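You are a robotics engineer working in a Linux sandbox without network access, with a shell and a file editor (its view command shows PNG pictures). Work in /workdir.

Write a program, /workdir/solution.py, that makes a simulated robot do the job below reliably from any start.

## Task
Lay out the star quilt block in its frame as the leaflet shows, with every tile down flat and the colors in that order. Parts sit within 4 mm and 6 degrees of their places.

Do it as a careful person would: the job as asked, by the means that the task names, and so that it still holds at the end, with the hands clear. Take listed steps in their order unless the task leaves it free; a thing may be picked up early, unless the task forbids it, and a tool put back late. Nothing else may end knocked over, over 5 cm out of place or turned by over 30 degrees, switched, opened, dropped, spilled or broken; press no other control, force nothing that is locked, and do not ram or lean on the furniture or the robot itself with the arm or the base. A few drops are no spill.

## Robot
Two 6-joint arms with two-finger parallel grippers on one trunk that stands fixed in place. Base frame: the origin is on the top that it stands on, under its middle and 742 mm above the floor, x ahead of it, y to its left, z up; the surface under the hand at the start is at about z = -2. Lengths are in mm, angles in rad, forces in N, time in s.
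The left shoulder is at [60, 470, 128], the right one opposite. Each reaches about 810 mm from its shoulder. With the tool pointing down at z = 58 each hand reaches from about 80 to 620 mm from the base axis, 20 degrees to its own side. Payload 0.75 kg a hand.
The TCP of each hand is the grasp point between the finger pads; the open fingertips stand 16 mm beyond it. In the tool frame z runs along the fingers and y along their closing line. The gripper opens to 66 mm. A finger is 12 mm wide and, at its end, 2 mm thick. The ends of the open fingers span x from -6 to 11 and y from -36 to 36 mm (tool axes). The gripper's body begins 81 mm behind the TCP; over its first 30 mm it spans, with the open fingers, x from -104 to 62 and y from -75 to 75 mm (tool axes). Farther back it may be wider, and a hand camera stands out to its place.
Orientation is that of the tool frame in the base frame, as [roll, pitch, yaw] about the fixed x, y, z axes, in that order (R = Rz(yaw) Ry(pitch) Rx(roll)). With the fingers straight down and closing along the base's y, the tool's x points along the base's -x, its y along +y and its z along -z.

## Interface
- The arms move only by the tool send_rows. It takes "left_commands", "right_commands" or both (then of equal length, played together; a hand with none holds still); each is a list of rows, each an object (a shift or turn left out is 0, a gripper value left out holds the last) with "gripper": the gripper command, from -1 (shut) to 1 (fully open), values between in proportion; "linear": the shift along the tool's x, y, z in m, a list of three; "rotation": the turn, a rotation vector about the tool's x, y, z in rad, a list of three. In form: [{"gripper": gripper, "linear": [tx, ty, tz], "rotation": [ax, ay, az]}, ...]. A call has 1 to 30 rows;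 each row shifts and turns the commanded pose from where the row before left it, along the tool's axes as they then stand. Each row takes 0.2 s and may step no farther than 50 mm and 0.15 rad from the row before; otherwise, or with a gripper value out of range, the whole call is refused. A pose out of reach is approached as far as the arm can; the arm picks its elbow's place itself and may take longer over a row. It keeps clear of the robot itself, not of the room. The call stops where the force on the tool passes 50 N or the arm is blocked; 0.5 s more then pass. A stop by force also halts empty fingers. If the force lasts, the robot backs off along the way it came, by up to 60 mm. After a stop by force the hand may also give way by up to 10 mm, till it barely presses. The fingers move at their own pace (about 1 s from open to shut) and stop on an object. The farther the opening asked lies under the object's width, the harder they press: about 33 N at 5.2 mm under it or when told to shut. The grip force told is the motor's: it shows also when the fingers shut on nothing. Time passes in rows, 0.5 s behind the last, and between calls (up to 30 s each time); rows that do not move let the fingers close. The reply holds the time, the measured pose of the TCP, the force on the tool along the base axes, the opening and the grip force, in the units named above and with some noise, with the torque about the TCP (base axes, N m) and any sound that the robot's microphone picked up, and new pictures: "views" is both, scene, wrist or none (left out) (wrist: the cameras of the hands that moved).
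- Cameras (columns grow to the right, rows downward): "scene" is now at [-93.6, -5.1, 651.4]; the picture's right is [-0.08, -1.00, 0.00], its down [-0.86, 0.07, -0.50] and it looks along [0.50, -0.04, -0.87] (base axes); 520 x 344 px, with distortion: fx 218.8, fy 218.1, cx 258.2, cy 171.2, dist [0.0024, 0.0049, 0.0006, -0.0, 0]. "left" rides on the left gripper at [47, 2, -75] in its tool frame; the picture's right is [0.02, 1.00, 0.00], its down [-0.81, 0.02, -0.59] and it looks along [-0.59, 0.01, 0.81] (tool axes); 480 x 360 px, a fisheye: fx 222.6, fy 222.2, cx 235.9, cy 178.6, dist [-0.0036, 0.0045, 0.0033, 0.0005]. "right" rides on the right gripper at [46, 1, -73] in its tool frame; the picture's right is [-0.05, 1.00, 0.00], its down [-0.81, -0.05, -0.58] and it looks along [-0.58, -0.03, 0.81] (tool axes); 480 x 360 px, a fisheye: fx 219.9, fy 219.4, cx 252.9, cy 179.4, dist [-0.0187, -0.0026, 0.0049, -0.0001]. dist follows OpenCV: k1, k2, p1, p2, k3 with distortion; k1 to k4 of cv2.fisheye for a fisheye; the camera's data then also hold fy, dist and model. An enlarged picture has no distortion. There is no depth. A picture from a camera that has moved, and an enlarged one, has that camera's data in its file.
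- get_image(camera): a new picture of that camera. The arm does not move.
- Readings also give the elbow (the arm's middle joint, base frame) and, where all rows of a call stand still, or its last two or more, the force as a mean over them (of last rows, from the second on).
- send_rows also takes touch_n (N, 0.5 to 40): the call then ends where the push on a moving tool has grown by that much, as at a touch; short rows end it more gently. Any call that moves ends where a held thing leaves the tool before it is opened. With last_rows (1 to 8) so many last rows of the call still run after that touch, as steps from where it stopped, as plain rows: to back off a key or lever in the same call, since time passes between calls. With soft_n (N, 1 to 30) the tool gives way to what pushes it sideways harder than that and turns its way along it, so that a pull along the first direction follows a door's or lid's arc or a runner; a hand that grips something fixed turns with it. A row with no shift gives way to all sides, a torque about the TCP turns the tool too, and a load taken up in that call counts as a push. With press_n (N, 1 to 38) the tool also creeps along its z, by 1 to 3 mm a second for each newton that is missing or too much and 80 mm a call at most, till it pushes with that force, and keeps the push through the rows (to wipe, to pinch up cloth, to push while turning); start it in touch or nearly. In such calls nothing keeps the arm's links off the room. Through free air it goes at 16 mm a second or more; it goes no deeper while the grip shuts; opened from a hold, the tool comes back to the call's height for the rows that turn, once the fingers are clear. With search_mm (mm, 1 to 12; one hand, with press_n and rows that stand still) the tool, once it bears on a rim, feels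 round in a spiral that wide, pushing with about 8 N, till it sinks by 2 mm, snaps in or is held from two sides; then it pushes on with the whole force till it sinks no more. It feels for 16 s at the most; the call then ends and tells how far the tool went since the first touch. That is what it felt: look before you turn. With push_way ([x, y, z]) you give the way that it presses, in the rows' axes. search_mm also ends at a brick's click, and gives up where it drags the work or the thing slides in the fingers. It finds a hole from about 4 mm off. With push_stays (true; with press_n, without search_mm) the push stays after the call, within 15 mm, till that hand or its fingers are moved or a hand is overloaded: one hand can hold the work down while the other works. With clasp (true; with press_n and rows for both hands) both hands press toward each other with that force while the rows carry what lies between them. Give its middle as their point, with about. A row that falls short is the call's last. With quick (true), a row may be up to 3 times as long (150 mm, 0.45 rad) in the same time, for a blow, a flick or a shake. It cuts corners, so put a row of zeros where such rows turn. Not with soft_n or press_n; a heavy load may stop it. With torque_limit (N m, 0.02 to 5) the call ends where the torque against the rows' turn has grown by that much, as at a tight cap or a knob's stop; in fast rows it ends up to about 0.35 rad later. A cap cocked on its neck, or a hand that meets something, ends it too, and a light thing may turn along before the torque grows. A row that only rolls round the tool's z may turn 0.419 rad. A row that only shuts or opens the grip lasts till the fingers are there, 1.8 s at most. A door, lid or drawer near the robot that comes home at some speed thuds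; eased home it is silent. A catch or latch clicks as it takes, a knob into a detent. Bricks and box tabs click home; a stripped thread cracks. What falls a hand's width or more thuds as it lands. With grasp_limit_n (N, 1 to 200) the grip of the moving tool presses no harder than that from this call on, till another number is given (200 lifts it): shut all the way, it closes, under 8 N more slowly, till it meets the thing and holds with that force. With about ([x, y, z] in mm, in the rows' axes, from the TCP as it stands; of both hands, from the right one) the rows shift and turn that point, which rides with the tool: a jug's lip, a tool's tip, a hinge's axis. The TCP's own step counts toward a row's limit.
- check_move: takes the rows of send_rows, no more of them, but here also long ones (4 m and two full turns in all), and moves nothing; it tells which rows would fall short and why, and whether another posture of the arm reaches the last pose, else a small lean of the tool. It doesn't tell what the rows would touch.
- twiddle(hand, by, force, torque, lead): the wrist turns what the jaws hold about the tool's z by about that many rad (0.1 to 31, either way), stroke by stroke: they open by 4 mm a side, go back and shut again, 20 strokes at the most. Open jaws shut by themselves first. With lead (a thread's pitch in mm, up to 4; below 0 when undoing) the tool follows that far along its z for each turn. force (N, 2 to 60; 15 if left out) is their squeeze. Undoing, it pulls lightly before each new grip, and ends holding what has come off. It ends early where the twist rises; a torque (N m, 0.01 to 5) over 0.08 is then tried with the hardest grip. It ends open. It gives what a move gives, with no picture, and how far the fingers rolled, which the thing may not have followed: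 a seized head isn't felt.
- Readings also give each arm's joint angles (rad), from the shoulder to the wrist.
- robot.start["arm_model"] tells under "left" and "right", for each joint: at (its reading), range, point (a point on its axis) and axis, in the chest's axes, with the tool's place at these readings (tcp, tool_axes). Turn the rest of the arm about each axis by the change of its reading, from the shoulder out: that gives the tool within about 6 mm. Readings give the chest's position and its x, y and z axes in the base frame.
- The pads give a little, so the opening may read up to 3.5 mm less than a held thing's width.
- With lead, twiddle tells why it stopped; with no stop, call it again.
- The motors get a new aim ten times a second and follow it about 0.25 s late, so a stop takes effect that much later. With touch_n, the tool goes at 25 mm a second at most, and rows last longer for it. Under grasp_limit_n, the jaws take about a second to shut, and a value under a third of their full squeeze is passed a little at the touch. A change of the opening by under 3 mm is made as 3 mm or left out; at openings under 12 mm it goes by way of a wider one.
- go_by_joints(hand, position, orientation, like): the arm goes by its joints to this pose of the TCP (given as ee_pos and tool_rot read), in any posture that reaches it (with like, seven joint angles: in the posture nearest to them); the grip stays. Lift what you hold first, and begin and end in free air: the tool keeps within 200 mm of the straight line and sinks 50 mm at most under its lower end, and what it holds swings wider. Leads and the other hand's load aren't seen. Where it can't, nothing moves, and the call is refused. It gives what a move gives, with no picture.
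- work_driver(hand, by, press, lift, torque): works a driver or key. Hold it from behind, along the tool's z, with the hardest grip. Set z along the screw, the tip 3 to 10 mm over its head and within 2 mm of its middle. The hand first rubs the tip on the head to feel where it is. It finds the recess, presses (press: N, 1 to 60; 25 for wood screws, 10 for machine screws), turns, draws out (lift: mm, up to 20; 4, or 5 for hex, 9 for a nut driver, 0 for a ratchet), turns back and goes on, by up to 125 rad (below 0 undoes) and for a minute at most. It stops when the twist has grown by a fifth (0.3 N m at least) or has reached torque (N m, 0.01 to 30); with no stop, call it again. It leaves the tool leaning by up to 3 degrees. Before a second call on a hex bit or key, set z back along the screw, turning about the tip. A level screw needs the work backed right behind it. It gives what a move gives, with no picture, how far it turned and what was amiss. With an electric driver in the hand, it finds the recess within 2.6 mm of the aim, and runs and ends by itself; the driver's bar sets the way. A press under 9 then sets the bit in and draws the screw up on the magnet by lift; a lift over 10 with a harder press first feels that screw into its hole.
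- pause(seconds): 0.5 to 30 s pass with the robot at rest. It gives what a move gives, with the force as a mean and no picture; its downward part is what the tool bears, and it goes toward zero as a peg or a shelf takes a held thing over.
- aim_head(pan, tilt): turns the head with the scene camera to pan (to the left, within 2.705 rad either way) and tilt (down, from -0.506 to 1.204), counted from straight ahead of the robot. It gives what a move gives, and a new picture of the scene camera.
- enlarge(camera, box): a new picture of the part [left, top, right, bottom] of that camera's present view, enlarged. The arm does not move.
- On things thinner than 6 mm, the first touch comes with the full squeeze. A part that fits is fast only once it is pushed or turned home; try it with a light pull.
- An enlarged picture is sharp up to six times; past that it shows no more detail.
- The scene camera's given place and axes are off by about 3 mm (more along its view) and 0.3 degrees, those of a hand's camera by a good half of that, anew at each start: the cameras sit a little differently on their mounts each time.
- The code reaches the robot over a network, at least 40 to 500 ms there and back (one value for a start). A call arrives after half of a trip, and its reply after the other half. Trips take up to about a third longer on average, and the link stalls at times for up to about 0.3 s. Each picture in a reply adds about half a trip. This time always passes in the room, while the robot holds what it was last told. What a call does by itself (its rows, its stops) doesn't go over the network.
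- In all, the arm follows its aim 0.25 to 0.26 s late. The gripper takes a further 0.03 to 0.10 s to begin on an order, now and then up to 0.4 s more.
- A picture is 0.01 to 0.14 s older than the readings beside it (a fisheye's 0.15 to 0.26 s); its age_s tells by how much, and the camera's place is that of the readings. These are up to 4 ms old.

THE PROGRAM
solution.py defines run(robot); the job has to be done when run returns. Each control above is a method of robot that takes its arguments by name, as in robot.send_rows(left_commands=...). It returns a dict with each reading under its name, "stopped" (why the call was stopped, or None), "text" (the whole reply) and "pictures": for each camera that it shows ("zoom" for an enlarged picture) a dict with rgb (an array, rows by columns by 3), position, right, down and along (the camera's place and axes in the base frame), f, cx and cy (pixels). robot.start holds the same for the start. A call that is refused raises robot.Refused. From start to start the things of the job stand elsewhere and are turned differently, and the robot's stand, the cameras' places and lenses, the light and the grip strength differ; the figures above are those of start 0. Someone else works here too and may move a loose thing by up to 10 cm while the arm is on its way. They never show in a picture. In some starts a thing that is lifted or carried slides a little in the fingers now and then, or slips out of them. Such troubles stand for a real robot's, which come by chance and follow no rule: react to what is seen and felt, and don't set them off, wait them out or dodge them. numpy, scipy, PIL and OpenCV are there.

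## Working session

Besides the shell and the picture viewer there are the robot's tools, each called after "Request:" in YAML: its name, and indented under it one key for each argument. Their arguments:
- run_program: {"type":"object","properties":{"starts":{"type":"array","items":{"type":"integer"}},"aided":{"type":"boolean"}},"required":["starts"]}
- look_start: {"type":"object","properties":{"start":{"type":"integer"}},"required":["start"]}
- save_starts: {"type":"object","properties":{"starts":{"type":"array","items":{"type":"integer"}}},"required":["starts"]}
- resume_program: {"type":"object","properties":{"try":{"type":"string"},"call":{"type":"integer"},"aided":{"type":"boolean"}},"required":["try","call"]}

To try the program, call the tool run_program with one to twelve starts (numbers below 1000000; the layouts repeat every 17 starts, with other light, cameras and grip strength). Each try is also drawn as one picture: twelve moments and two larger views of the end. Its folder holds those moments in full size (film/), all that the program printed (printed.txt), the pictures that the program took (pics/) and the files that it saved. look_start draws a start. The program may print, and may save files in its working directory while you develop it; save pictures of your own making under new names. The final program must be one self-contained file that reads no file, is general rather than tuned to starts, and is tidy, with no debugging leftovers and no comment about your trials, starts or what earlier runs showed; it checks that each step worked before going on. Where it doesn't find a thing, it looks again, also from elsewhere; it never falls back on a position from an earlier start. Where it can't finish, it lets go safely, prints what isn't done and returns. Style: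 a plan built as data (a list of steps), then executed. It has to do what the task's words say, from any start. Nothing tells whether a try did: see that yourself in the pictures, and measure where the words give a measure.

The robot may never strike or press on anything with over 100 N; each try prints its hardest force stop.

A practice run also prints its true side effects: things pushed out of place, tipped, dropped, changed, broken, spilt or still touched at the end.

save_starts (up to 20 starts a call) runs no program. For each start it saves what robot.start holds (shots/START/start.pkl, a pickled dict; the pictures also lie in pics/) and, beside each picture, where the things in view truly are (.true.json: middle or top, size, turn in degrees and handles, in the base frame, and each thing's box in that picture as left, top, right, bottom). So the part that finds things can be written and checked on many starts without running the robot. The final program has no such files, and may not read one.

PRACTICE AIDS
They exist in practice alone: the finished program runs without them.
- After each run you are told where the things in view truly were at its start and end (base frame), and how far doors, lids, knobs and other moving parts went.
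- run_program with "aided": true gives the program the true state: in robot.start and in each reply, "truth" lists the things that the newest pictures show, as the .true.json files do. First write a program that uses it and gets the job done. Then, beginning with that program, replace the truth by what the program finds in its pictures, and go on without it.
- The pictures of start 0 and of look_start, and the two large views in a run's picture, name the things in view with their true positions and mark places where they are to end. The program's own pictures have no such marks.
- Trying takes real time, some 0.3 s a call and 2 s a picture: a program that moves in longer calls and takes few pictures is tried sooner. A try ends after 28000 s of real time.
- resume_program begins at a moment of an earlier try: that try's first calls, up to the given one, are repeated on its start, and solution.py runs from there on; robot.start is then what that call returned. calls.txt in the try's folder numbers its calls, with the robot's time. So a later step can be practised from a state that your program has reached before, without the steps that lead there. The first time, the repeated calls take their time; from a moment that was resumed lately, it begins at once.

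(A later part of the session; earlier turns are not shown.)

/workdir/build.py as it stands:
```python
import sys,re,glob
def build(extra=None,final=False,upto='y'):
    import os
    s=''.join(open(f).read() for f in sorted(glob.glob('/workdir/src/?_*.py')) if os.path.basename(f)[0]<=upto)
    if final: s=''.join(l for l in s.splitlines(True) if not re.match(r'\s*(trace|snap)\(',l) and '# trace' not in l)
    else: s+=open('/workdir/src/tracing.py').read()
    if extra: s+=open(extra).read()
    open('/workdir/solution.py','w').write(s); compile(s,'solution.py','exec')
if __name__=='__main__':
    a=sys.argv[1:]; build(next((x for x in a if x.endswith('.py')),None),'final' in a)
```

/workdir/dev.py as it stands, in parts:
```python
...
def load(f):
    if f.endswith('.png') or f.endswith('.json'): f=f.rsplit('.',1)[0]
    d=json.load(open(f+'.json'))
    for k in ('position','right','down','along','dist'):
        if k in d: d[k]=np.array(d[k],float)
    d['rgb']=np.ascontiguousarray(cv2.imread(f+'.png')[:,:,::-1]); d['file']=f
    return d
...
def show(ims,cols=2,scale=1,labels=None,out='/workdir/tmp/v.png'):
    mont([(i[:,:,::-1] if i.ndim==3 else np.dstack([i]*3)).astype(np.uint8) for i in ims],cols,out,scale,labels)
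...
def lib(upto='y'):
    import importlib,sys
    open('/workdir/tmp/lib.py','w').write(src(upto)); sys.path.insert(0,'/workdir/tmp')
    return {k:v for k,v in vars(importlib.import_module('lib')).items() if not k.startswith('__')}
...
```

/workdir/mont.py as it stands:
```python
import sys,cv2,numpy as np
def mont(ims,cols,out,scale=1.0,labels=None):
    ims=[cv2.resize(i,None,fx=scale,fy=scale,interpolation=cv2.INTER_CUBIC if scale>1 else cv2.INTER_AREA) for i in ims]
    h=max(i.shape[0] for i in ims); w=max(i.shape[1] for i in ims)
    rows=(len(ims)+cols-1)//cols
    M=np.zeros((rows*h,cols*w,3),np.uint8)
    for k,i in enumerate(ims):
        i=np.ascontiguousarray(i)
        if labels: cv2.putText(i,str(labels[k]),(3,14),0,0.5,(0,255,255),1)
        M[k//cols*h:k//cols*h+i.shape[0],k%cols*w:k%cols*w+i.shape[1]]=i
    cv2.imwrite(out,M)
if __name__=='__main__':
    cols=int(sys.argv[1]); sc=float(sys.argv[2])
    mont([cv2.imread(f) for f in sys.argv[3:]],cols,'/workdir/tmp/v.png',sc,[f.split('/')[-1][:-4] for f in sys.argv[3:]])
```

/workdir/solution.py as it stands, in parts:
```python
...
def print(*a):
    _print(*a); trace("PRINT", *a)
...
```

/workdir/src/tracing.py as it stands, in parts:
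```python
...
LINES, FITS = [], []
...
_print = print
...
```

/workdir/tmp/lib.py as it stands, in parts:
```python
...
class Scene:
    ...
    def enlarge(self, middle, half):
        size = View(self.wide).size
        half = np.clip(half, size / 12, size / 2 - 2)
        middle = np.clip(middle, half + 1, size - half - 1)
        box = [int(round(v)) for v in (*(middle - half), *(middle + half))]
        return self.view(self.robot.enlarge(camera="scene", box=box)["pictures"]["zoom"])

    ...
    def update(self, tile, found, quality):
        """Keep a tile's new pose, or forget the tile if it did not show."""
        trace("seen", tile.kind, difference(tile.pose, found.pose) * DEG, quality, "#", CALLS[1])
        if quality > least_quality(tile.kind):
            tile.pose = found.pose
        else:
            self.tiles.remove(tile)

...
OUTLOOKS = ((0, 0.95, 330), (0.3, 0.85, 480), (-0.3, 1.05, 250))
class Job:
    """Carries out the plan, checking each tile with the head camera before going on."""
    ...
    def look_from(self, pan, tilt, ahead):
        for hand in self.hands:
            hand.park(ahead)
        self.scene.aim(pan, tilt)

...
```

Request:
run_program:
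  starts: [26,29,31,32,102,103,104,105]
  aided: true

```text
start 26: the program ran to its end; ended at 1619 s after 976 calls; force stops 0; side effects: none; picture: runs/020_start26/film.png
truly, at the start (base frame, mm): diamond tile middle [373.0, -238.0, 20.0], turned 58.0 degrees; diamond tile middle [298.0, -259.0, 20.0], turned -47.0 degrees; diamond tile middle [195.0, 341.0, 20.0], turned -69.0 degrees; diamond tile middle [127.0, -141.0, 11.0], turned 81.0 degrees; diamond tile middle [438.0, 182.0, 20.0], turned -38.0 degrees; diamond tile middle [460.0, -246.0, 20.0], turned -46.0 degrees; diamond tile middle [303.0, 205.0, 20.0], turned 125.0 degrees; diamond tile middle [362.0, 186.0, 20.0], turned -99.0 degrees; triangle tile middle [342.0, 328.0, 20.0], turned -31.0 degrees; triangle tile middle [392.0, 425.0, 11.0], turned 34.0 degrees; triangle tile middle [521.0, -445.0, 17.0], turned 47.0 degrees; triangle tile middle [296.0, -482.0, 11.0], turned -157.0 degrees; square tile middle [157.0, 236.0, 16.0], turned -178.0 degrees; square tile middle [516.0, 404.0, 15.0], turned -46.0 degrees; square tile middle [207.0, -469.0, 16.0], turned -173.0 degrees; square tile middle [404.0, -373.0, 20.0], turned -53.0 degrees
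truly, at the end (base frame, mm): diamond tile middle [347.0, -73.0, 30.0], turned 114.0 degrees; diamond tile middle [277.0, -7.0, 30.0], turned 159.0 degrees; diamond tile middle [278.0, -46.0, 30.0], turned 24.0 degrees; diamond tile middle [307.0, -74.0, 30.0], turned -111.0 degrees; diamond tile middle [304.0, 23.0, 30.0], turned -66.0 degrees; diamond tile middle [375.0, -45.0, 30.0], turned -21.0 degrees; diamond tile middle [374.0, -4.0, 30.0], turned -156.0 degrees; diamond tile middle [345.0, 24.0, 30.0], turned 69.0 degrees; triangle tile middle [324.0, 51.0, 30.0], turned -178.0 degrees; triangle tile middle [249.0, -28.0, 30.0], turned -88.0 degrees; triangle tile middle [403.0, -22.0, 30.0], turned 91.0 degrees; triangle tile middle [327.0, -102.0, 30.0], turned 2.0 degrees; square tile middle [256.0, 41.0, 30.0], turned -88.0 degrees; square tile middle [392.0, 45.0, 30.0], turned -178.0 degrees; square tile middle [260.0, -95.0, 30.0], turned -178.0 degrees; square tile middle [396.0, -91.0, 30.0], turned -178.0 degrees
Looking again, as the square tile is not in the fingers.
Looking again, as the triangle tile is not in the fingers.
Looking again, as the navy tile is not in the fingers.
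Looking again, as the pink tile is not in the fingers.
Looking again, as the teal tile is not in the fingers.
Looking again, as the yellow tile is not in the fingers.
Looking again, as the yellow tile is not in the fingers.
Looking again, as the yellow tile is not in the fingers.
The block is laid.
real 2032 s, cpu 125 s, {'===': 24, 'RETRY': 0, 'nudge': 145, 'STOP': 0}

start 29: the program ran to its end; ended at 1461 s after 954 calls; force stops 0; side effects: none; picture: runs/020_start29/film.png
truly, at the start (base frame, mm): diamond tile middle [346.0, -218.0, 21.0], turned 96.0 degrees; diamond tile middle [302.0, 368.0, 21.0], turned -143.0 degrees; diamond tile middle [468.0, 192.0, 21.0], turned 73.0 degrees; diamond tile middle [193.0, -203.0, 21.0], turned 89.0 degrees; diamond tile middle [333.0, 251.0, 21.0], turned 86.0 degrees; diamond tile middle [421.0, -205.0, 21.0], turned 94.0 degrees; diamond tile middle [280.0, -179.0, 21.0], turned -83.0 degrees; diamond tile middle [381.0, 209.0, 21.0], turned -107.0 degrees; triangle tile middle [347.0, 470.0, 14.0], turned -70.0 degrees; triangle tile middle [419.0, 342.0, 21.0], turned 49.0 degrees; triangle tile middle [238.0, -413.0, 16.0], turned 171.0 degrees; triangle tile middle [419.0, -313.0, 21.0], turned -141.0 degrees; square tile middle [259.0, 447.0, 21.0], turned 51.0 degrees; square tile middle [493.0, 446.0, 17.0], turned 56.0 degrees; square tile middle [210.0, -324.0, 21.0], turned -124.0 degrees; square tile middle [384.0, -430.0, 18.0], turned 76.0 degrees
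truly, at the end (base frame, mm): diamond tile middle [338.0, -36.0, 31.0], turned 105.0 degrees; diamond tile middle [277.0, 44.0, 31.0], turned -31.0 degrees; diamond tile middle [376.0, 31.0, 31.0], turned 15.0 degrees; diamond tile middle [296.0, -31.0, 31.0], turned -120.0 degrees; diamond tile middle [310.0, 70.0, 31.0], turned 105.0 degrees; diamond tile middle [371.0, -11.0, 31.0], turned 150.0 degrees; diamond tile middle [270.0, 2.0, 31.0], turned -165.0 degrees; diamond tile middle [351.0, 64.0, 31.0], turned 60.0 degrees; triangle tile middle [333.0, 96.0, 31.0], turned 172.0 degrees; triangle tile middle [245.0, 28.0, 31.0], turned -98.0 degrees; triangle tile middle [312.0, -63.0, 31.0], turned -8.0 degrees; triangle tile middle [403.0, 6.0, 31.0], turned 82.0 degrees; square tile middle [404.0, 78.0, 31.0], turned 82.0 degrees; square tile middle [263.0, 96.0, 31.0], turned -8.0 degrees; square tile middle [244.0, -45.0, 31.0], turned 172.0 degrees; square tile middle [385.0, -63.0, 31.0], turned -98.0 degrees
Looking again, as the square tile is not in the fingers.
Looking again, as the square tile is not in the fingers.
Looking again, as the navy tile is not in the fingers.
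Looking again, as the pink tile is not in the fingers.
Looking again, as the teal tile is not in the fingers.
Looking again, as the yellow tile is not in the fingers.
Looking again, as the yellow tile is not in the fingers.
Looking again, as the yellow tile is not in the fingers.
The block is laid.
real 1926 s, cpu 95 s, {'===': 24, 'RETRY': 0, 'nudge': 161, 'STOP': 0}

start 31: the program ran to its end; ended at 2932 s after 1711 calls; force stops 0; side effects: none; picture: runs/020_start31/film.png
truly, at the start (base frame, mm): diamond tile middle [390.0, 342.0, 17.0], turned 143.0 degrees; diamond tile middle [158.0, 202.0, 7.0], turned 172.0 degrees; diamond tile middle [499.0, -103.0, 17.0], turned -169.0 degrees; diamond tile middle [139.0, -97.0, 7.0], turned -152.0 degrees; diamond tile middle [295.0, 284.0, 17.0], turned -75.0 degrees; diamond tile middle [470.0, 314.0, 17.0], turned 100.0 degrees; diamond tile middle [522.0, 89.0, 17.0], turned -65.0 degrees; diamond tile middle [369.0, -135.0, 17.0], turned 177.0 degrees; triangle tile middle [257.0, 523.0, 14.0], turned 84.0 degrees; triangle tile middle [437.0, 446.0, 17.0], turned 64.0 degrees; triangle tile middle [470.0, -255.0, 17.0], turned -3.0 degrees; triangle tile middle [604.0, -159.0, 7.0], turned -85.0 degrees; square tile middle [209.0, 395.0, 17.0], turned -114.0 degrees; square tile middle [456.0, 521.0, 17.0], turned 1.0 degrees; square tile middle [311.0, -251.0, 17.0], turned 12.0 degrees; square tile middle [596.0, -314.0, 15.0], turned -179.0 degrees
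truly, at the end (base frame, mm): diamond tile middle [338.0, 143.0, 27.0], turned -61.0 degrees; diamond tile middle [310.0, 108.0, 27.0], turned 164.0 degrees; diamond tile middle [315.0, 64.0, 27.0], turned -151.0 degrees; diamond tile middle [139.0, -97.0, 7.0], turned -152.0 degrees; diamond tile middle [393.0, 42.0, 27.0], turned 119.0 degrees; diamond tile middle [422.0, 76.0, 27.0], turned -17.0 degrees; diamond tile middle [470.0, 203.0, 35.0], turned -55.0 degrees; diamond tile middle [369.0, -135.0, 17.0], turned 177.0 degrees; triangle tile middle [357.0, 176.0, 27.0], turned -174.0 degrees; triangle tile middle [450.0, 102.0, 27.0], turned 96.0 degrees; triangle tile middle [374.0, 8.0, 27.0], turned 6.0 degrees; triangle tile middle [282.0, 83.0, 27.0], turned -84.0 degrees; square tile middle [283.0, 159.0, 27.0], turned -174.0 degrees; square tile middle [431.0, 175.0, 27.0], turned -84.0 degrees; square tile middle [299.0, 9.0, 27.0], turned -174.0 degrees; square tile middle [449.0, 25.0, 27.0], turned 96.0 degrees
t in the fingers.
Looking again, as the navy tile is not in the fingers.
Looking again, as the navy tile is not in the fingers.
Looking again, as the pink tile is not in the fingers.
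Looking again, as the pink tile is not in the fingers.
Looking again, as the teal tile is not in the fingers.
Looking again, as the teal tile is not in the fingers.
Looking again, as the teal tile is not in the fingers.
Looking again, as the teal tile is not in the fingers.
Looking again, as the teal tile is not in the fingers.
Looking again, as the teal tile is not in the fingers.
Looking again, as the teal tile is not in the fingers.
Looking again, as the teal tile is not in the fingers.
Looking again, as the teal tile is not in the fingers.
Looking again, as the teal tile is not in the fingers.
Looking again, as the teal tile is not in the fingers.
Looking again, as the teal tile is not in the fingers.
Looking again, as the teal tile is not in the fingers.
Looking again, as the teal tile is not in the fingers.
Looking again, as the teal tile is not in the fingers.
Looking again, as the teal tile is not in the fingers.
Looking again, as the teal tile is not in the fingers.
Looking again, as the teal tile is not in the fingers.
Looking again, as the teal tile is not in the fingers.
Looking again, as the teal tile is not in the fingers.
Looking again, as the teal tile is not in the fingers.
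Looking again, as the teal tile is not in the fingers.
Looking again, as the teal tile is not in the fingers.
Looking again, as the teal tile is not in the fingers.
Looking again, as the teal tile is not in the fingers.
Looking again, as the teal tile is not where it was seen.
Looking again, as the teal tile is not where it was seen.
Looking again, as the teal tile is not in the fingers.
Looking again, as the teal tile is not in the fingers.
Looking again, as the teal tile is not in the fingers.
Looking again, as the teal tile is not in the fingers.
Looking again, as the teal tile is not in the fingers.
Looking again, as the teal tile is not in the fingers.
Looking again, as the teal tile is not in the fingers.
Looking again, as the teal tile is not in the fingers.
Looking again, as the teal tile is not where it was seen.
Looking again, as the teal tile is not in the fingers.
Looking again, as the teal tile is not in the fingers.
Not done: 1 of the teal tiles not in place.
Not done: 2 of the yellow tiles not in place.
real 3126 s, cpu 273 s, {'===': 60, 'RETRY': 0, 'nudge': 239, 'STOP': 1}

start 32: the program ran to its end; ended at 1219 s after 764 calls; force stops 0; side effects: none; picture: runs/020_start32/film.png
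truly, at the start (base frame, mm): diamond tile middle [332.0, -298.0, 16.0], turned 113.0 degrees; diamond tile middle [174.0, -111.0, 6.0], turned 155.0 degrees; diamond tile middle [382.0, 128.0, 16.0], turned -98.0 degrees; diamond tile middle [210.0, -324.0, 11.0], turned -101.0 degrees; diamond tile middle [405.0, -341.0, 16.0], turned 124.0 degrees; diamond tile middle [508.0, 110.0, 16.0], turned 145.0 degrees; diamond tile middle [489.0, -302.0, 16.0], turned 59.0 degrees; diamond tile middle [437.0, 97.0, 16.0], turned 97.0 degrees; triangle tile middle [372.0, 254.0, 16.0], turned 35.0 degrees; triangle tile middle [458.0, 329.0, 13.0], turned -110.0 degrees; triangle tile middle [352.0, -456.0, 16.0], turned 161.0 degrees; triangle tile middle [414.0, -487.0, 16.0], turned 75.0 degrees; square tile middle [181.0, 306.0, 6.0], turned -24.0 degrees; square tile middle [580.0, 284.0, 16.0], turned -45.0 degrees; square tile middle [249.0, -501.0, 16.0], turned 169.0 degrees; square tile middle [531.0, -501.0, 16.0], turned 167.0 degrees
truly, at the end (base frame, mm): diamond tile middle [403.0, -152.0, 25.0], turned -72.0 degrees; diamond tile middle [436.0, -126.0, 25.0], turned -27.0 degrees; diamond tile middle [382.0, 128.0, 16.0], turned -98.0 degrees; diamond tile middle [210.0, -324.0, 11.0], turned -101.0 degrees; diamond tile middle [371.0, -48.0, 25.0], turned 108.0 degrees; diamond tile middle [424.0, 56.0, 16.0], turned -175.0 degrees; diamond tile middle [489.0, -302.0, 16.0], turned 59.0 degrees; diamond tile middle [438.0, 97.0, 16.0], turned 99.0 degrees; triangle tile middle [307.0, -93.0, 25.0], turned -94.0 degrees; triangle tile middle [393.0, -20.0, 25.0], turned 175.0 degrees; triangle tile middle [466.0, -107.0, 25.0], turned 85.0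 degrees; triangle tile middle [380.0, -180.0, 25.0], turned -5.0 degrees; square tile middle [321.0, -23.0, 25.0], turned 175.0 degrees; square tile middle [464.0, -34.0, 25.0], turned -5.0 degrees; square tile middle [309.0, -165.0, 25.0], turned 175.0 degrees; square tile middle [452.0, -177.0, 25.0], turned 175.0 degrees
Looking again, as the square tile is not in the fingers.
Looking again, as the triangle tile is not in the fingers.
Looking again, as the navy tile is not in the fingers.
Looking again, as the navy tile is not in the fingers.
Looking again, as the navy tile is not in the fingers.
Looking again, as the pink tile is not in the fingers.
Stopping, as a pink tile is nowhere to be seen.
Not done: 1 of the pink tiles not in place.
Not done: 2 of the teal tiles not in place.
Not done: 2 of the yellow tiles not in place.
real 1607 s, cpu 93 s, {'===': 17, 'RETRY': 0, 'nudge': 122, 'STOP': 0}

start 102: the program ran to its end; ended at 1337 s after 908 calls; force stops 0; side effects: none; picture: runs/020_start102/film.png
truly, at the start (base frame, mm): diamond tile middle [378.0, -192.0, 19.0], turned -8.0 degrees; diamond tile middle [181.0, 148.0, 19.0], turned -175.0 degrees; diamond tile middle [380.0, 175.0, 19.0], turned 104.0 degrees; diamond tile middle [87.0, -215.0, 10.0], turned -50.0 degrees; diamond tile middle [447.0, -250.0, 19.0], turned -116.0 degrees; diamond tile middle [431.0, 171.0, 19.0], turned -119.0 degrees; diamond tile middle [305.0, 181.0, 19.0], turned -84.0 degrees; diamond tile middle [286.0, -247.0, 19.0], turned 171.0 degrees; triangle tile middle [311.0, 300.0, 19.0], turned -79.0 degrees; triangle tile middle [272.0, 431.0, 10.0], turned 5.0 degrees; triangle tile middle [297.0, -333.0, 19.0], turned 109.0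 degrees; triangle tile middle [361.0, -341.0, 19.0], turned -77.0 degrees; square tile middle [106.0, 254.0, 10.0], turned 171.0 degrees; square tile middle [432.0, 306.0, 19.0], turned 47.0 degrees; square tile middle [206.0, -468.0, 10.0], turned -14.0 degrees; square tile middle [507.0, -401.0, 16.0], turned -53.0 degrees
truly, at the end (base frame, mm): diamond tile middle [291.0, 30.0, 28.0], turned 113.0 degrees; diamond tile middle [262.0, 1.0, 28.0], turned -22.0 degrees; diamond tile middle [262.0, -40.0, 28.0], turned 23.0 degrees; diamond tile middle [292.0, -68.0, 28.0], turned 68.0 degrees; diamond tile middle [332.0, -68.0, 28.0], turned -67.0 degrees; diamond tile middle [361.0, -39.0, 28.0], turned 158.0 degrees; diamond tile middle [361.0, 2.0, 28.0], turned -156.0 degrees; diamond tile middle [331.0, 28.0, 28.0], turned 68.0 degrees; triangle tile middle [389.0, -18.0, 28.0], turned 91.0 degrees; triangle tile middle [311.0, 58.0, 28.0], turned -180.0 degrees; triangle tile middle [312.0, -97.0, 28.0], turned 0.0 degrees; triangle tile middle [234.0, -20.0, 28.0], turned -90.0 degrees; square tile middle [380.0, 50.0, 28.0], turned 90.0 degrees; square tile middle [243.0, -89.0, 28.0], turned -180.0 degrees; square tile middle [381.0, -88.0, 28.0], turned -90.0 degrees; square tile middle [242.0, 49.0, 28.0], turned 0.0 degrees
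Looking again, as the square tile is not in the fingers.
Looking again, as the square tile is not in the fingers.
Looking again, as the square tile is not in the fingers.
Looking again, as the square tile is not in the fingers.
Looking again, as the navy tile is not in the fingers.
Looking again, as the navy tile is not in the fingers.
The block is laid.
real 1771 s, cpu 98 s, {'===': 22, 'RETRY': 0, 'nudge': 153, 'STOP': 0}

start 103: the program ran to its end; ended at 1230 s after 760 calls; force stops 0; side effects: none; picture: runs/020_start103/film.png
truly, at the start (base frame, mm): diamond tile middle [324.0, 211.0, 17.0], turned 90.0 degrees; diamond tile middle [191.0, 10.0, 12.0], turned 96.0 degrees; diamond tile middle [416.0, -196.0, 17.0], turned -46.0 degrees; diamond tile middle [108.0, -166.0, 7.0], turned 77.0 degrees; diamond tile middle [281.0, 429.0, 7.0], turned 165.0 degrees; diamond tile middle [485.0, -202.0, 17.0], turned 113.0 degrees; diamond tile middle [316.0, -208.0, 17.0], turned -164.0 degrees; diamond tile middle [466.0, 218.0, 17.0], turned -65.0 degrees; triangle tile middle [318.0, 327.0, 17.0], turned -30.0 degrees; triangle tile middle [387.0, 387.0, 17.0], turned -90.0 degrees; triangle tile middle [319.0, -353.0, 17.0], turned 150.0 degrees; triangle tile middle [327.0, -468.0, 7.0], turned -157.0 degrees; square tile middle [53.0, 269.0, 7.0], turned -35.0 degrees; square tile middle [478.0, 417.0, 12.0], turned 88.0 degrees; square tile middle [260.0, -358.0, 17.0], turned -165.0 degrees; square tile middle [502.0, -368.0, 17.0], turned -148.0 degrees
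truly, at the end (base frame, mm): diamond tile middle [323.0, 38.0, 27.0], turned 114.0 degrees; diamond tile middle [293.0, 6.0, 27.0], turned 159.0 degrees; diamond tile middle [399.0, 8.0, 27.0], turned -156.0 degrees; diamond tile middle [325.0, -69.0, 27.0], turned -111.0 degrees; diamond tile middle [369.0, -67.0, 27.0], turned -66.0 degrees; diamond tile middle [399.0, -36.0, 27.0], turned 159.0 degrees; diamond tile middle [294.0, -39.0, 27.0], turned 24.0 degrees; diamond tile middle [367.0, 39.0, 27.0], turned -111.0 degrees; triangle tile middle [343.0, 70.0, 27.0], turned -179.0 degrees; triangle tile middle [262.0, -17.0, 27.0], turned -89.0 degrees; triangle tile middle [430.0, -13.0, 27.0], turned 91.0 degrees; triangle tile middle [348.0, -99.0, 27.0], turned 1.0 degrees; square tile middle [269.0, 58.0, 27.0], turned 91.0 degrees; square tile middle [419.0, 62.0, 27.0], turned 1.0 degrees; square tile middle [423.0, -88.0, 27.0], turned 1.0 degrees; square tile middle [273.0, -92.0, 27.0], turned -89.0 degrees
Looking again, as the square tile is not in the fingers.
Looking again, as the navy tile is not in the fingers.
Looking again, as the yellow tile is not in the fingers.
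The block is laid.
real 1629 s, cpu 76 s, {'===': 19, 'RETRY': 0, 'nudge': 147, 'STOP': 0}

start 104: the program ran to its end; ended at 460 s after 387 calls; force stops 0; side effects: none; picture: runs/020_start104/film.png
truly, at the start (base frame, mm): diamond tile middle [537.0, -279.0, 15.0], turned -81.0 degrees; diamond tile middle [133.0, 181.0, 5.0], turned 69.0 degrees; diamond tile middle [455.0, -274.0, 15.0], turned -86.0 degrees; diamond tile middle [253.0, -273.0, 11.0], turned -101.0 degrees; diamond tile middle [342.0, 153.0, 15.0], turned 28.0 degrees; diamond tile middle [494.0, 179.0, 15.0], turned -105.0 degrees; diamond tile middle [332.0, -320.0, 15.0], turned 97.0 degrees; diamond tile middle [430.0, 140.0, 15.0], turned -71.0 degrees; triangle tile middle [357.0, 290.0, 15.0], turned -180.0 degrees; triangle tile middle [309.0, 386.0, 5.0], turned 10.0 degrees; triangle tile middle [403.0, -430.0, 15.0], turned -38.0 degrees; triangle tile middle [544.0, -503.0, 8.0], turned 145.0 degrees; square tile middle [145.0, 296.0, 5.0], turned -100.0 degrees; square tile middle [445.0, 244.0, 15.0], turned -25.0 degrees; square tile middle [319.0, -507.0, 11.0], turned 88.0 degrees; square tile middle [534.0, -408.0, 15.0], turned 72.0 degrees
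truly, at the end (base frame, mm): diamond tile middle [537.0, -279.0, 15.0], turned -81.0 degrees; diamond tile middle [133.0, 181.0, 5.0], turned 69.0 degrees; diamond tile middle [455.0, -274.0, 15.0], turned -86.0 degrees; diamond tile middle [252.0, -273.0, 11.0], turned -101.0 degrees; diamond tile middle [342.0, 153.0, 15.0], turned 28.0 degrees; diamond tile middle [494.0, 179.0, 15.0], turned -105.0 degrees; diamond tile middle [332.0, -320.0, 15.0], turned 97.0 degrees; diamond tile middle [430.0, 140.0, 15.0], turned -71.0 degrees; triangle tile middle [357.0, 290.0, 15.0], turned -180.0 degrees; triangle tile middle [309.0, 386.0, 5.0], turned 10.0 degrees; triangle tile middle [403.0, -430.0, 15.0], turned -38.0 degrees; triangle tile middle [544.0, -503.0, 8.0], turned 145.0 degrees; square tile middle [308.0, 2.0, 25.0], turned 5.0 degrees; square tile middle [451.0, 12.0, 25.0], turned 4.0 degrees; square tile middle [319.0, -507.0, 11.0], turned 89.0 degrees; square tile middle [319.0, -142.0, 25.0], turned 95.0 degrees
Looking again, as the right arm stopped (stopped in row 21 (right hand): the held thing left the tool; the commanded pose is now the measured one).
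Stopping, as a square tile is nowhere to be seen.
Not done: 1 of the square tiles not in place.
Not done: 4 of the triangle tiles not in place.
Not done: 2 of the navy tiles not in place.
Not done: 2 of the pink tiles not in place.
Not done: 2 of the teal tiles not in place.
Not done: 2 of the yellow tiles not in place.
real 703 s, cpu 101 s, {'===': 4, 'RETRY': 0, 'nudge': 40, 'STOP': 1}

start 105: the program ran to its end; ended at 1186 s after 731 calls; force stops 0; side effects: none; picture: runs/020_start105/film.png
truly, at the start (base frame, mm): diamond tile middle [569.0, -175.0, 19.0], turned -90.0 degrees; diamond tile middle [337.0, 322.0, 19.0], turned 89.0 degrees; diamond tile middle [463.0, -190.0, 19.0], turned 177.0 degrees; diamond tile middle [239.0, -188.0, 14.0], turned 90.0 degrees; diamond tile middle [276.0, 243.0, 19.0], turned 126.0 degrees; diamond tile middle [514.0, 264.0, 19.0], turned 150.0 degrees; diamond tile middle [366.0, -160.0, 19.0], turned -80.0 degrees; diamond tile middle [424.0, 245.0, 19.0], turned -98.0 degrees; triangle tile middle [361.0, 483.0, 9.0], turned 7.0 degrees; triangle tile middle [481.0, 491.0, 9.0], turned -7.0 degrees; triangle tile middle [358.0, -279.0, 19.0], turned 127.0 degrees; triangle tile middle [445.0, -329.0, 19.0], turned -122.0 degrees; square tile middle [230.0, 404.0, 16.0], turned 121.0 degrees; square tile middle [441.0, 368.0, 19.0], turned 15.0 degrees; square tile middle [288.0, -387.0, 19.0], turned -143.0 degrees; square tile middle [589.0, -400.0, 15.0], turned -168.0 degrees
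truly, at the end (base frame, mm): diamond tile middle [417.0, -20.0, 29.0], turned -66.0 degrees; diamond tile middle [340.0, 55.0, 29.0], turned 159.0 degrees; diamond tile middle [341.0, 10.0, 29.0], turned -156.0 degrees; diamond tile middle [373.0, -20.0, 29.0], turned -111.0 degrees; diamond tile middle [370.0, 87.0, 29.0], turned -66.0 degrees; diamond tile middle [448.0, 12.0, 29.0], turned 159.0 degrees; diamond tile middle [447.0, 57.0, 29.0], turned -156.0 degrees; diamond tile middle [415.0, 88.0, 29.0], turned -110.0 degrees; triangle tile middle [392.0, 118.0, 29.0], turned -178.0 degrees; triangle tile middle [478.0, 36.0, 29.0], turned 91.0 degrees; triangle tile middle [309.0, 31.0, 29.0], turned -89.0 degrees; triangle tile middle [394.0, -51.0, 29.0], turned 1.0 degrees; square tile middle [316.0, 107.0, 29.0], turned -179.0 degrees; square tile middle [467.0, 111.0, 29.0], turned -89.0 degrees; square tile middle [471.0, -40.0, 29.0], turned 1.0 degrees; square tile middle [320.0, -44.0, 29.0], turned 1.0 degrees
Looking again, as the square tile is not in the fingers.
Looking again, as the pink tile is not in the fingers.
The block is laid.
real 1596 s, cpu 78 s, {'===': 18, 'RETRY': 0, 'nudge': 142, 'STOP': 0}
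```

```bash
cd /workdir && export OMP_NUM_THREADS=1 && grep -n "guess\|PRINT\|===\|NOTE" runs/020_start104/trace.txt | head -80; ls runs/020_start104/pics | grep scene.png; cat > t40.py <<'E'
from dev import *
globals().update(lib()); import lib as B
fs=sorted(glob.glob('runs/020_start104/pics/*scene.png'))
show([load(f)['rgb'] for f in fs[1:5]],2)
E
python3 t40.py
```

```text
5:guess square [440.3 243.4 12.0] 0.84
6:guess square [527.3 -409.5 12.0] 0.87
7:guess square [140.8 614.3 2.5] 0.11
8:guess square [662.8 660.5 2.5] 0.20
9:guess square [142.9 -616.3 2.5] 0.06
10:guess square [616.6 -246.9 2.5] 0.26
11:guess square [193.0 550.1 2.5] 0.08
12:guess square [351.2 306.7 12.0] 0.23
13:guess square [656.8 -255.0 2.5] 0.18
14:guess square [388.8 -443.2 12.0] 0.28
15:guess square [307.5 369.4 2.5] 0.29
16:guess square [751.1 160.6 2.5] 0.39
17:guess square [140.8 295.1 2.5] 0.83
18:guess square [715.0 -259.0 2.5] 0.29
19:guess square [550.4 -491.8 2.5] 0.34
20:guess triangle [351.2 292.8 12.0] 0.86
21:guess triangle [305.5 381.4 2.5] 0.79
22:guess triangle [396.8 -435.2 12.0] 0.87
23:guess triangle [540.3 -499.9 2.5] 0.81
24:guess navy [335.4 152.4 12.0] 0.75
25:guess navy [529.3 -277.0 12.0] 0.87
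26:guess pink [128.8 180.7 2.5] 0.87
27:guess pink [485.8 176.1 12.0] 0.88
28:guess teal [325.5 -318.5 12.0] 0.90
29:guess teal [448.2 -273.0 12.0] 0.86
30:guess yellow [422.5 138.5 12.0] 0.85
31:guess yellow [251.3 -275.0 2.5] 0.84
74:=== MOVE square right [529.7 -410.0 12.0] [317.0 -144.0] 0.68 call 98
101:PRINT Looking again, as the right arm stopped (stopped in row 21 (right hand): the held thing left the tool; the commanded pose is now the measured one).
119:guess square [662.8 660.5 2.5] 0.16
120:guess square [140.8 614.3 2.5] 0.14
121:guess square [144.9 -616.3 2.5] 0.04
122:guess square [616.6 -246.9 2.5] 0.29
123:guess square [193.0 550.1 2.5] 0.10
124:guess square [761.2 166.6 2.5] 0.22
125:guess square [656.8 -255.0 2.5] 0.31
126:guess square [715.0 -259.0 2.5] 0.29
128:guess square [140.8 614.3 2.5] 0.15
129:guess square [664.8 658.5 2.5] 0.18
130:guess square [144.9 -616.3 2.5] 0.05
131:guess square [616.6 -246.9 2.5] 0.32
132:guess square [193.0 550.1 2.5] 0.10
133:guess square [656.8 -255.0 2.5] 0.18
134:guess square [761.2 166.6 2.5] 0.21
136:=== MOVE square right [401.3 -243.3 12.0] [317.0 -144.0] 0.66 call 163
168:guess square [140.8 614.3 2.5] 0.14
169:guess square [662.8 660.5 2.5] 0.15
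170:guess square [144.9 -616.3 2.5] 0.05
171:guess square [616.6 -246.9 2.5] 0.28
172:guess square [193.0 550.1 2.5] 0.10
173:guess square [751.1 160.6 2.5] 0.39
174:guess square [656.8 -255.0 2.5] 0.17
175:guess square [715.0 -259.0 2.5] 0.27
177:=== MOVE square left [140.6 295.9 2.5] [305.6 -0.6] 0.72 call 207
215:guess square [140.8 614.3 2.5] 0.11
216:guess square [664.8 658.5 2.5] 0.19
217:guess square [144.9 -616.3 2.5] 0.06
218:guess square [616.6 -246.9 2.5] 0.35
219:guess square [193.0 550.1 2.5] 0.11
220:guess square [761.2 166.6 2.5] 0.20
221:guess square [656.8 -255.0 2.5] 0.23
222:guess square [715.0 -259.0 2.5] 0.32
224:=== MOVE square left [441.5 244.0 12.0] [448.6 11.2] 0.88 call 258
272:guess square [140.8 614.3 2.5] 0.13
273:guess square [664.8 658.5 2.5] 0.18
274:guess square [144.9 -616.3 2.5] 0.05
275:guess square [193.0 550.1 2.5] 0.09
276:guess square [616.6 -246.9 2.5] 0.27
277:guess square [656.8 -255.0 2.5] 0.18
278:guess square [751.1 160.6 2.5] 0.39
279:guess square [715.0 -259.0 2.5] 0.29
285:guess square [662.9 660.6 2.5] 0.23
286:guess square [-17.7 -327.2 2.5] 0.10
287:guess square [-19.7 329.3 2.5] 0.06
288:guess square [614.7 -246.9 2.5] 0.34
289:guess square [193.1 550.2 2.5] 0.12
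290:guess square [662.9 -248.9 2.5] 0.20
291:guess square [22.4 -616.3 2.5] 0.05
296:guess square [662.8 660.4 2.5] 0.16
297:guess square [616.6 -249.0 2.5] 0.36
000_scene.png
008_scene.png
357_scene.png
374_scene.png
391_scene.png
```

View /workdir/tmp/v.png

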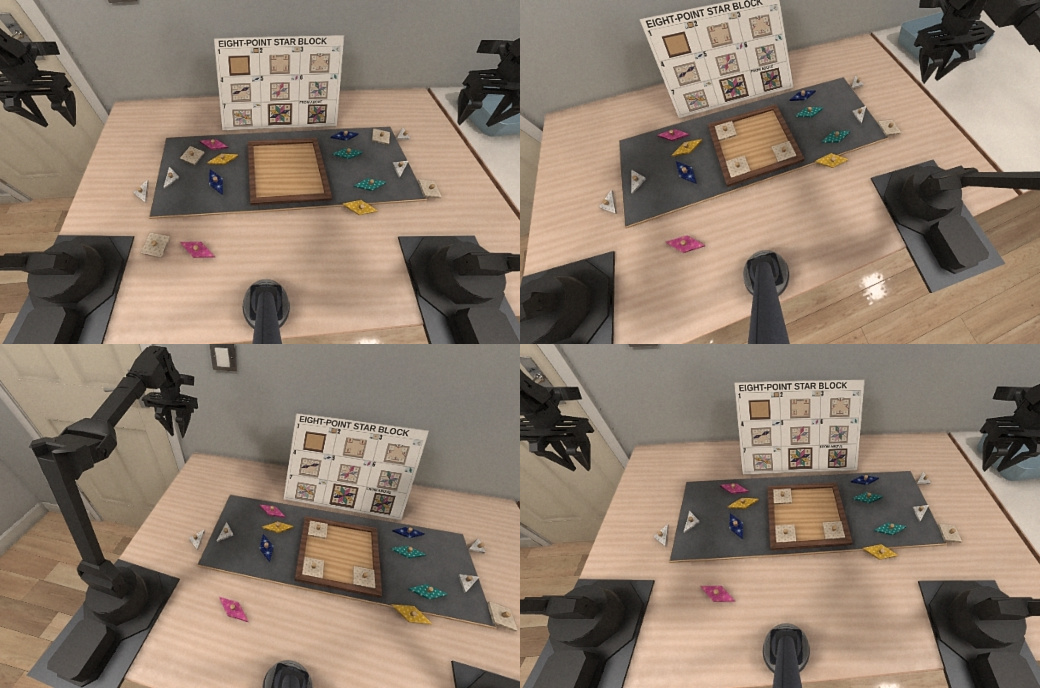

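Request:
save_starts:
  starts: [200,201,202,203,204,205,206,207,208,209,210,211,212,213,214,215,216,217,218,219]

```text
shots/200: start.pkl, pics/000_scene.true.json, pics/000_right.true.json, pics/000_left.true.json
shots/201: start.pkl, pics/000_scene.true.json, pics/000_right.true.json, pics/000_left.true.json
shots/202: start.pkl, pics/000_scene.true.json, pics/000_right.true.json, pics/000_left.true.json
shots/203: start.pkl, pics/000_scene.true.json, pics/000_right.true.json, pics/000_left.true.json
shots/204: start.pkl, pics/000_scene.true.json, pics/000_right.true.json, pics/000_left.true.json
shots/205: start.pkl, pics/000_scene.true.json, pics/000_right.true.json, pics/000_left.true.json
shots/206: start.pkl, pics/000_scene.true.json, pics/000_right.true.json, pics/000_left.true.json
shots/207: start.pkl, pics/000_scene.true.json, pics/000_right.true.json, pics/000_left.true.json
shots/208: start.pkl, pics/000_scene.true.json, pics/000_right.true.json, pics/000_left.true.json
shots/209: start.pkl, pics/000_scene.true.json, pics/000_right.true.json, pics/000_left.true.json
shots/210: start.pkl, pics/000_scene.true.json, pics/000_right.true.json, pics/000_left.true.json
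shots/211: start.pkl, pics/000_scene.true.json, pics/000_right.true.json, pics/000_left.true.json
shots/212: start.pkl, pics/000_scene.true.json, pics/000_right.true.json, pics/000_left.true.json
shots/213: start.pkl, pics/000_scene.true.json, pics/000_right.true.json, pics/000_left.true.json
shots/214: start.pkl, pics/000_scene.true.json, pics/000_right.true.json, pics/000_left.true.json
shots/215: start.pkl, pics/000_scene.true.json, pics/000_right.true.json, pics/000_left.true.json
shots/216: start.pkl, pics/000_scene.true.json, pics/000_right.true.json, pics/000_left.true.json
shots/217: start.pkl, pics/000_scene.true.json, pics/000_right.true.json, pics/000_left.true.json
shots/218: start.pkl, pics/000_scene.true.json, pics/000_right.true.json, pics/000_left.true.json
shots/219: start.pkl, pics/000_scene.true.json, pics/000_right.true.json, pics/000_left.true.json
```

Request:
save_starts:
  starts: [220,221,222,223,224,225,226,227,228,229,230,231,232,233,234,235,236,237,238,239]

```text
shots/220: start.pkl, pics/000_scene.true.json, pics/000_right.true.json, pics/000_left.true.json
shots/221: start.pkl, pics/000_scene.true.json, pics/000_right.true.json, pics/000_left.true.json
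shots/222: start.pkl, pics/000_scene.true.json, pics/000_right.true.json, pics/000_left.true.json
shots/223: start.pkl, pics/000_scene.true.json, pics/000_right.true.json, pics/000_left.true.json
shots/224: start.pkl, pics/000_scene.true.json, pics/000_right.true.json, pics/000_left.true.json
shots/225: start.pkl, pics/000_scene.true.json, pics/000_right.true.json, pics/000_left.true.json
shots/226: start.pkl, pics/000_scene.true.json, pics/000_right.true.json, pics/000_left.true.json
shots/227: start.pkl, pics/000_scene.true.json, pics/000_right.true.json, pics/000_left.true.json
shots/228: start.pkl, pics/000_scene.true.json, pics/000_right.true.json, pics/000_left.true.json
shots/229: start.pkl, pics/000_scene.true.json, pics/000_right.true.json, pics/000_left.true.json
shots/230: start.pkl, pics/000_scene.true.json, pics/000_right.true.json, pics/000_left.true.json
shots/231: start.pkl, pics/000_scene.true.json, pics/000_right.true.json, pics/000_left.true.json
shots/232: start.pkl, pics/000_scene.true.json, pics/000_right.true.json, pics/000_left.true.json
shots/233: start.pkl, pics/000_scene.true.json, pics/000_right.true.json, pics/000_left.true.json
shots/234: start.pkl, pics/000_scene.true.json, pics/000_right.true.json, pics/000_left.true.json
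shots/235: start.pkl, pics/000_scene.true.json, pics/000_right.true.json, pics/000_left.true.json
shots/236: start.pkl, pics/000_scene.true.json, pics/000_right.true.json, pics/000_left.true.json
shots/237: start.pkl, pics/000_scene.true.json, pics/000_right.true.json, pics/000_left.true.json
shots/238: start.pkl, pics/000_scene.true.json, pics/000_right.true.json, pics/000_left.true.json
shots/239: start.pkl, pics/000_scene.true.json, pics/000_right.true.json, pics/000_left.true.json
```

Request:
save_starts:
  starts: [240,241,242,243,244,245,246,247,248,249,250,251,252,253,254,255,256,257,258,259]

```text
shots/240: start.pkl, pics/000_scene.true.json, pics/000_right.true.json, pics/000_left.true.json
shots/241: start.pkl, pics/000_scene.true.json, pics/000_right.true.json, pics/000_left.true.json
shots/242: start.pkl, pics/000_scene.true.json, pics/000_right.true.json, pics/000_left.true.json
shots/243: start.pkl, pics/000_scene.true.json, pics/000_right.true.json, pics/000_left.true.json
shots/244: start.pkl, pics/000_scene.true.json, pics/000_right.true.json, pics/000_left.true.json
shots/245: start.pkl, pics/000_scene.true.json, pics/000_right.true.json, pics/000_left.true.json
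shots/246: start.pkl, pics/000_scene.true.json, pics/000_right.true.json, pics/000_left.true.json
shots/247: start.pkl, pics/000_scene.true.json, pics/000_right.true.json, pics/000_left.true.json
shots/248: start.pkl, pics/000_scene.true.json, pics/000_right.true.json, pics/000_left.true.json
shots/249: start.pkl, pics/000_scene.true.json, pics/000_right.true.json, pics/000_left.true.json
shots/250: start.pkl, pics/000_scene.true.json, pics/000_right.true.json, pics/000_left.true.json
shots/251: start.pkl, pics/000_scene.true.json, pics/000_right.true.json, pics/000_left.true.json
shots/252: start.pkl, pics/000_scene.true.json, pics/000_right.true.json, pics/000_left.true.json
shots/253: start.pkl, pics/000_scene.true.json, pics/000_right.true.json, pics/000_left.true.json
shots/254: start.pkl, pics/000_scene.true.json, pics/000_right.true.json, pics/000_left.true.json
shots/255: start.pkl, pics/000_scene.true.json, pics/000_right.true.json, pics/000_left.true.json
shots/256: start.pkl, pics/000_scene.true.json, pics/000_right.true.json, pics/000_left.true.json
shots/257: start.pkl, pics/000_scene.true.json, pics/000_right.true.json, pics/000_left.true.json
shots/258: start.pkl, pics/000_scene.true.json, pics/000_right.true.json, pics/000_left.true.json
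shots/259: start.pkl, pics/000_scene.true.json, pics/000_right.true.json, pics/000_left.true.json
```

```bash
cd /workdir && export OMP_NUM_THREADS=1 && cat > t40.py <<'E'
from dev import *
S=range(200,260)
show([cv2.resize(load(f'shots/{s}/pics/000_scene')['rgb'][20:290,40:460],(168,108),interpolation=cv2.INTER_AREA) for s in S],8,labels=[str(s) for s in S])
E
python3 t40.py
```

```text
(no output)
```

View /workdir/tmp/v.png

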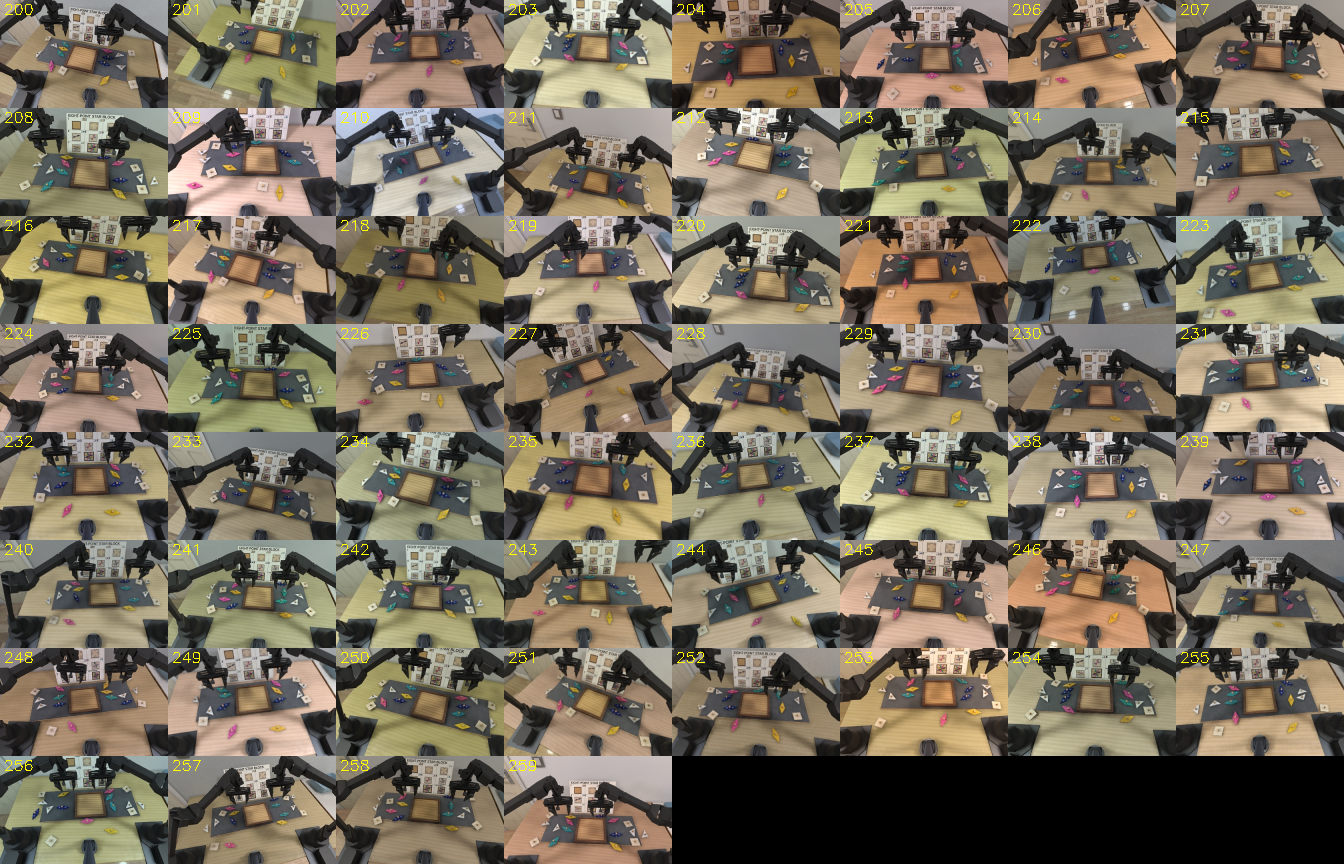

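```bash
cd /workdir && cat runs/004_start0/solution.py | tail -30; ls runs/004_start0/pics | wc -l; python3 -c "
import json;print(json.load(open('/workdir/shots/210/pics/000_scene.true.json'))['things'][:2])"
```

```text
import numpy as np, pickle, time
from scipy.spatial.transform import Rotation as Rot
def run(robot):
    r=robot.start
    c=robot.check_move(left_commands=[{"linear":[0,0,0]}])
    print(c)
    cmd={}
    for h,s in (('left',1),('right',-1)):
        d=np.array([330,470*s,280])-r[h+'_ee_pos']
        d=d*[-1,1,-1]/1000/14
        cmd[h+'_commands']=[{"linear":list(d)}]*14
    r=robot.send_rows(**cmd)
    r=robot.aim_head(pan=0,tilt=0.95)
    for j in range(6):
        for i in range(5):
            u=60+i*78; v=46+j*48
            robot.enlarge(camera='scene',box=[u,v,u+87,v+58])
    print('ok')
68
[{'name': 'diamond tile', 'centre': [526.0, -237.0, 18.0], 'size': [101.0, 42.0, 22.0], 'yaw': 114.0, 'tilt': 0, 'foot_top_z': [6.0, 29.0], 'box': [294, 104, 308, 113]}, {'name': 'diamond tile', 'centre': [147.0, -12.0, 8.0], 'size': [101.0, 42.0, 22.0], 'yaw': 129.0, 'tilt': 0, 'foot_top_z': [-3.0, 20.0], 'box': [248, 191, 270, 212]}]
```

```bash
cd /workdir && cat > e3.py <<'E'


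def run(robot):
    job = Job(robot)
    job.look_from(*OUTLOOKS[0])
    for j in range(6):
        for i in range(5):
            u=60+i*78; v=46+j*48
            robot.enlarge(camera='scene',box=[u,v,u+87,v+58])
    _print([l for l in LINES if l.startswith("fingers")])
E
python3 build.py e3.py
```

```text
(no output)
```

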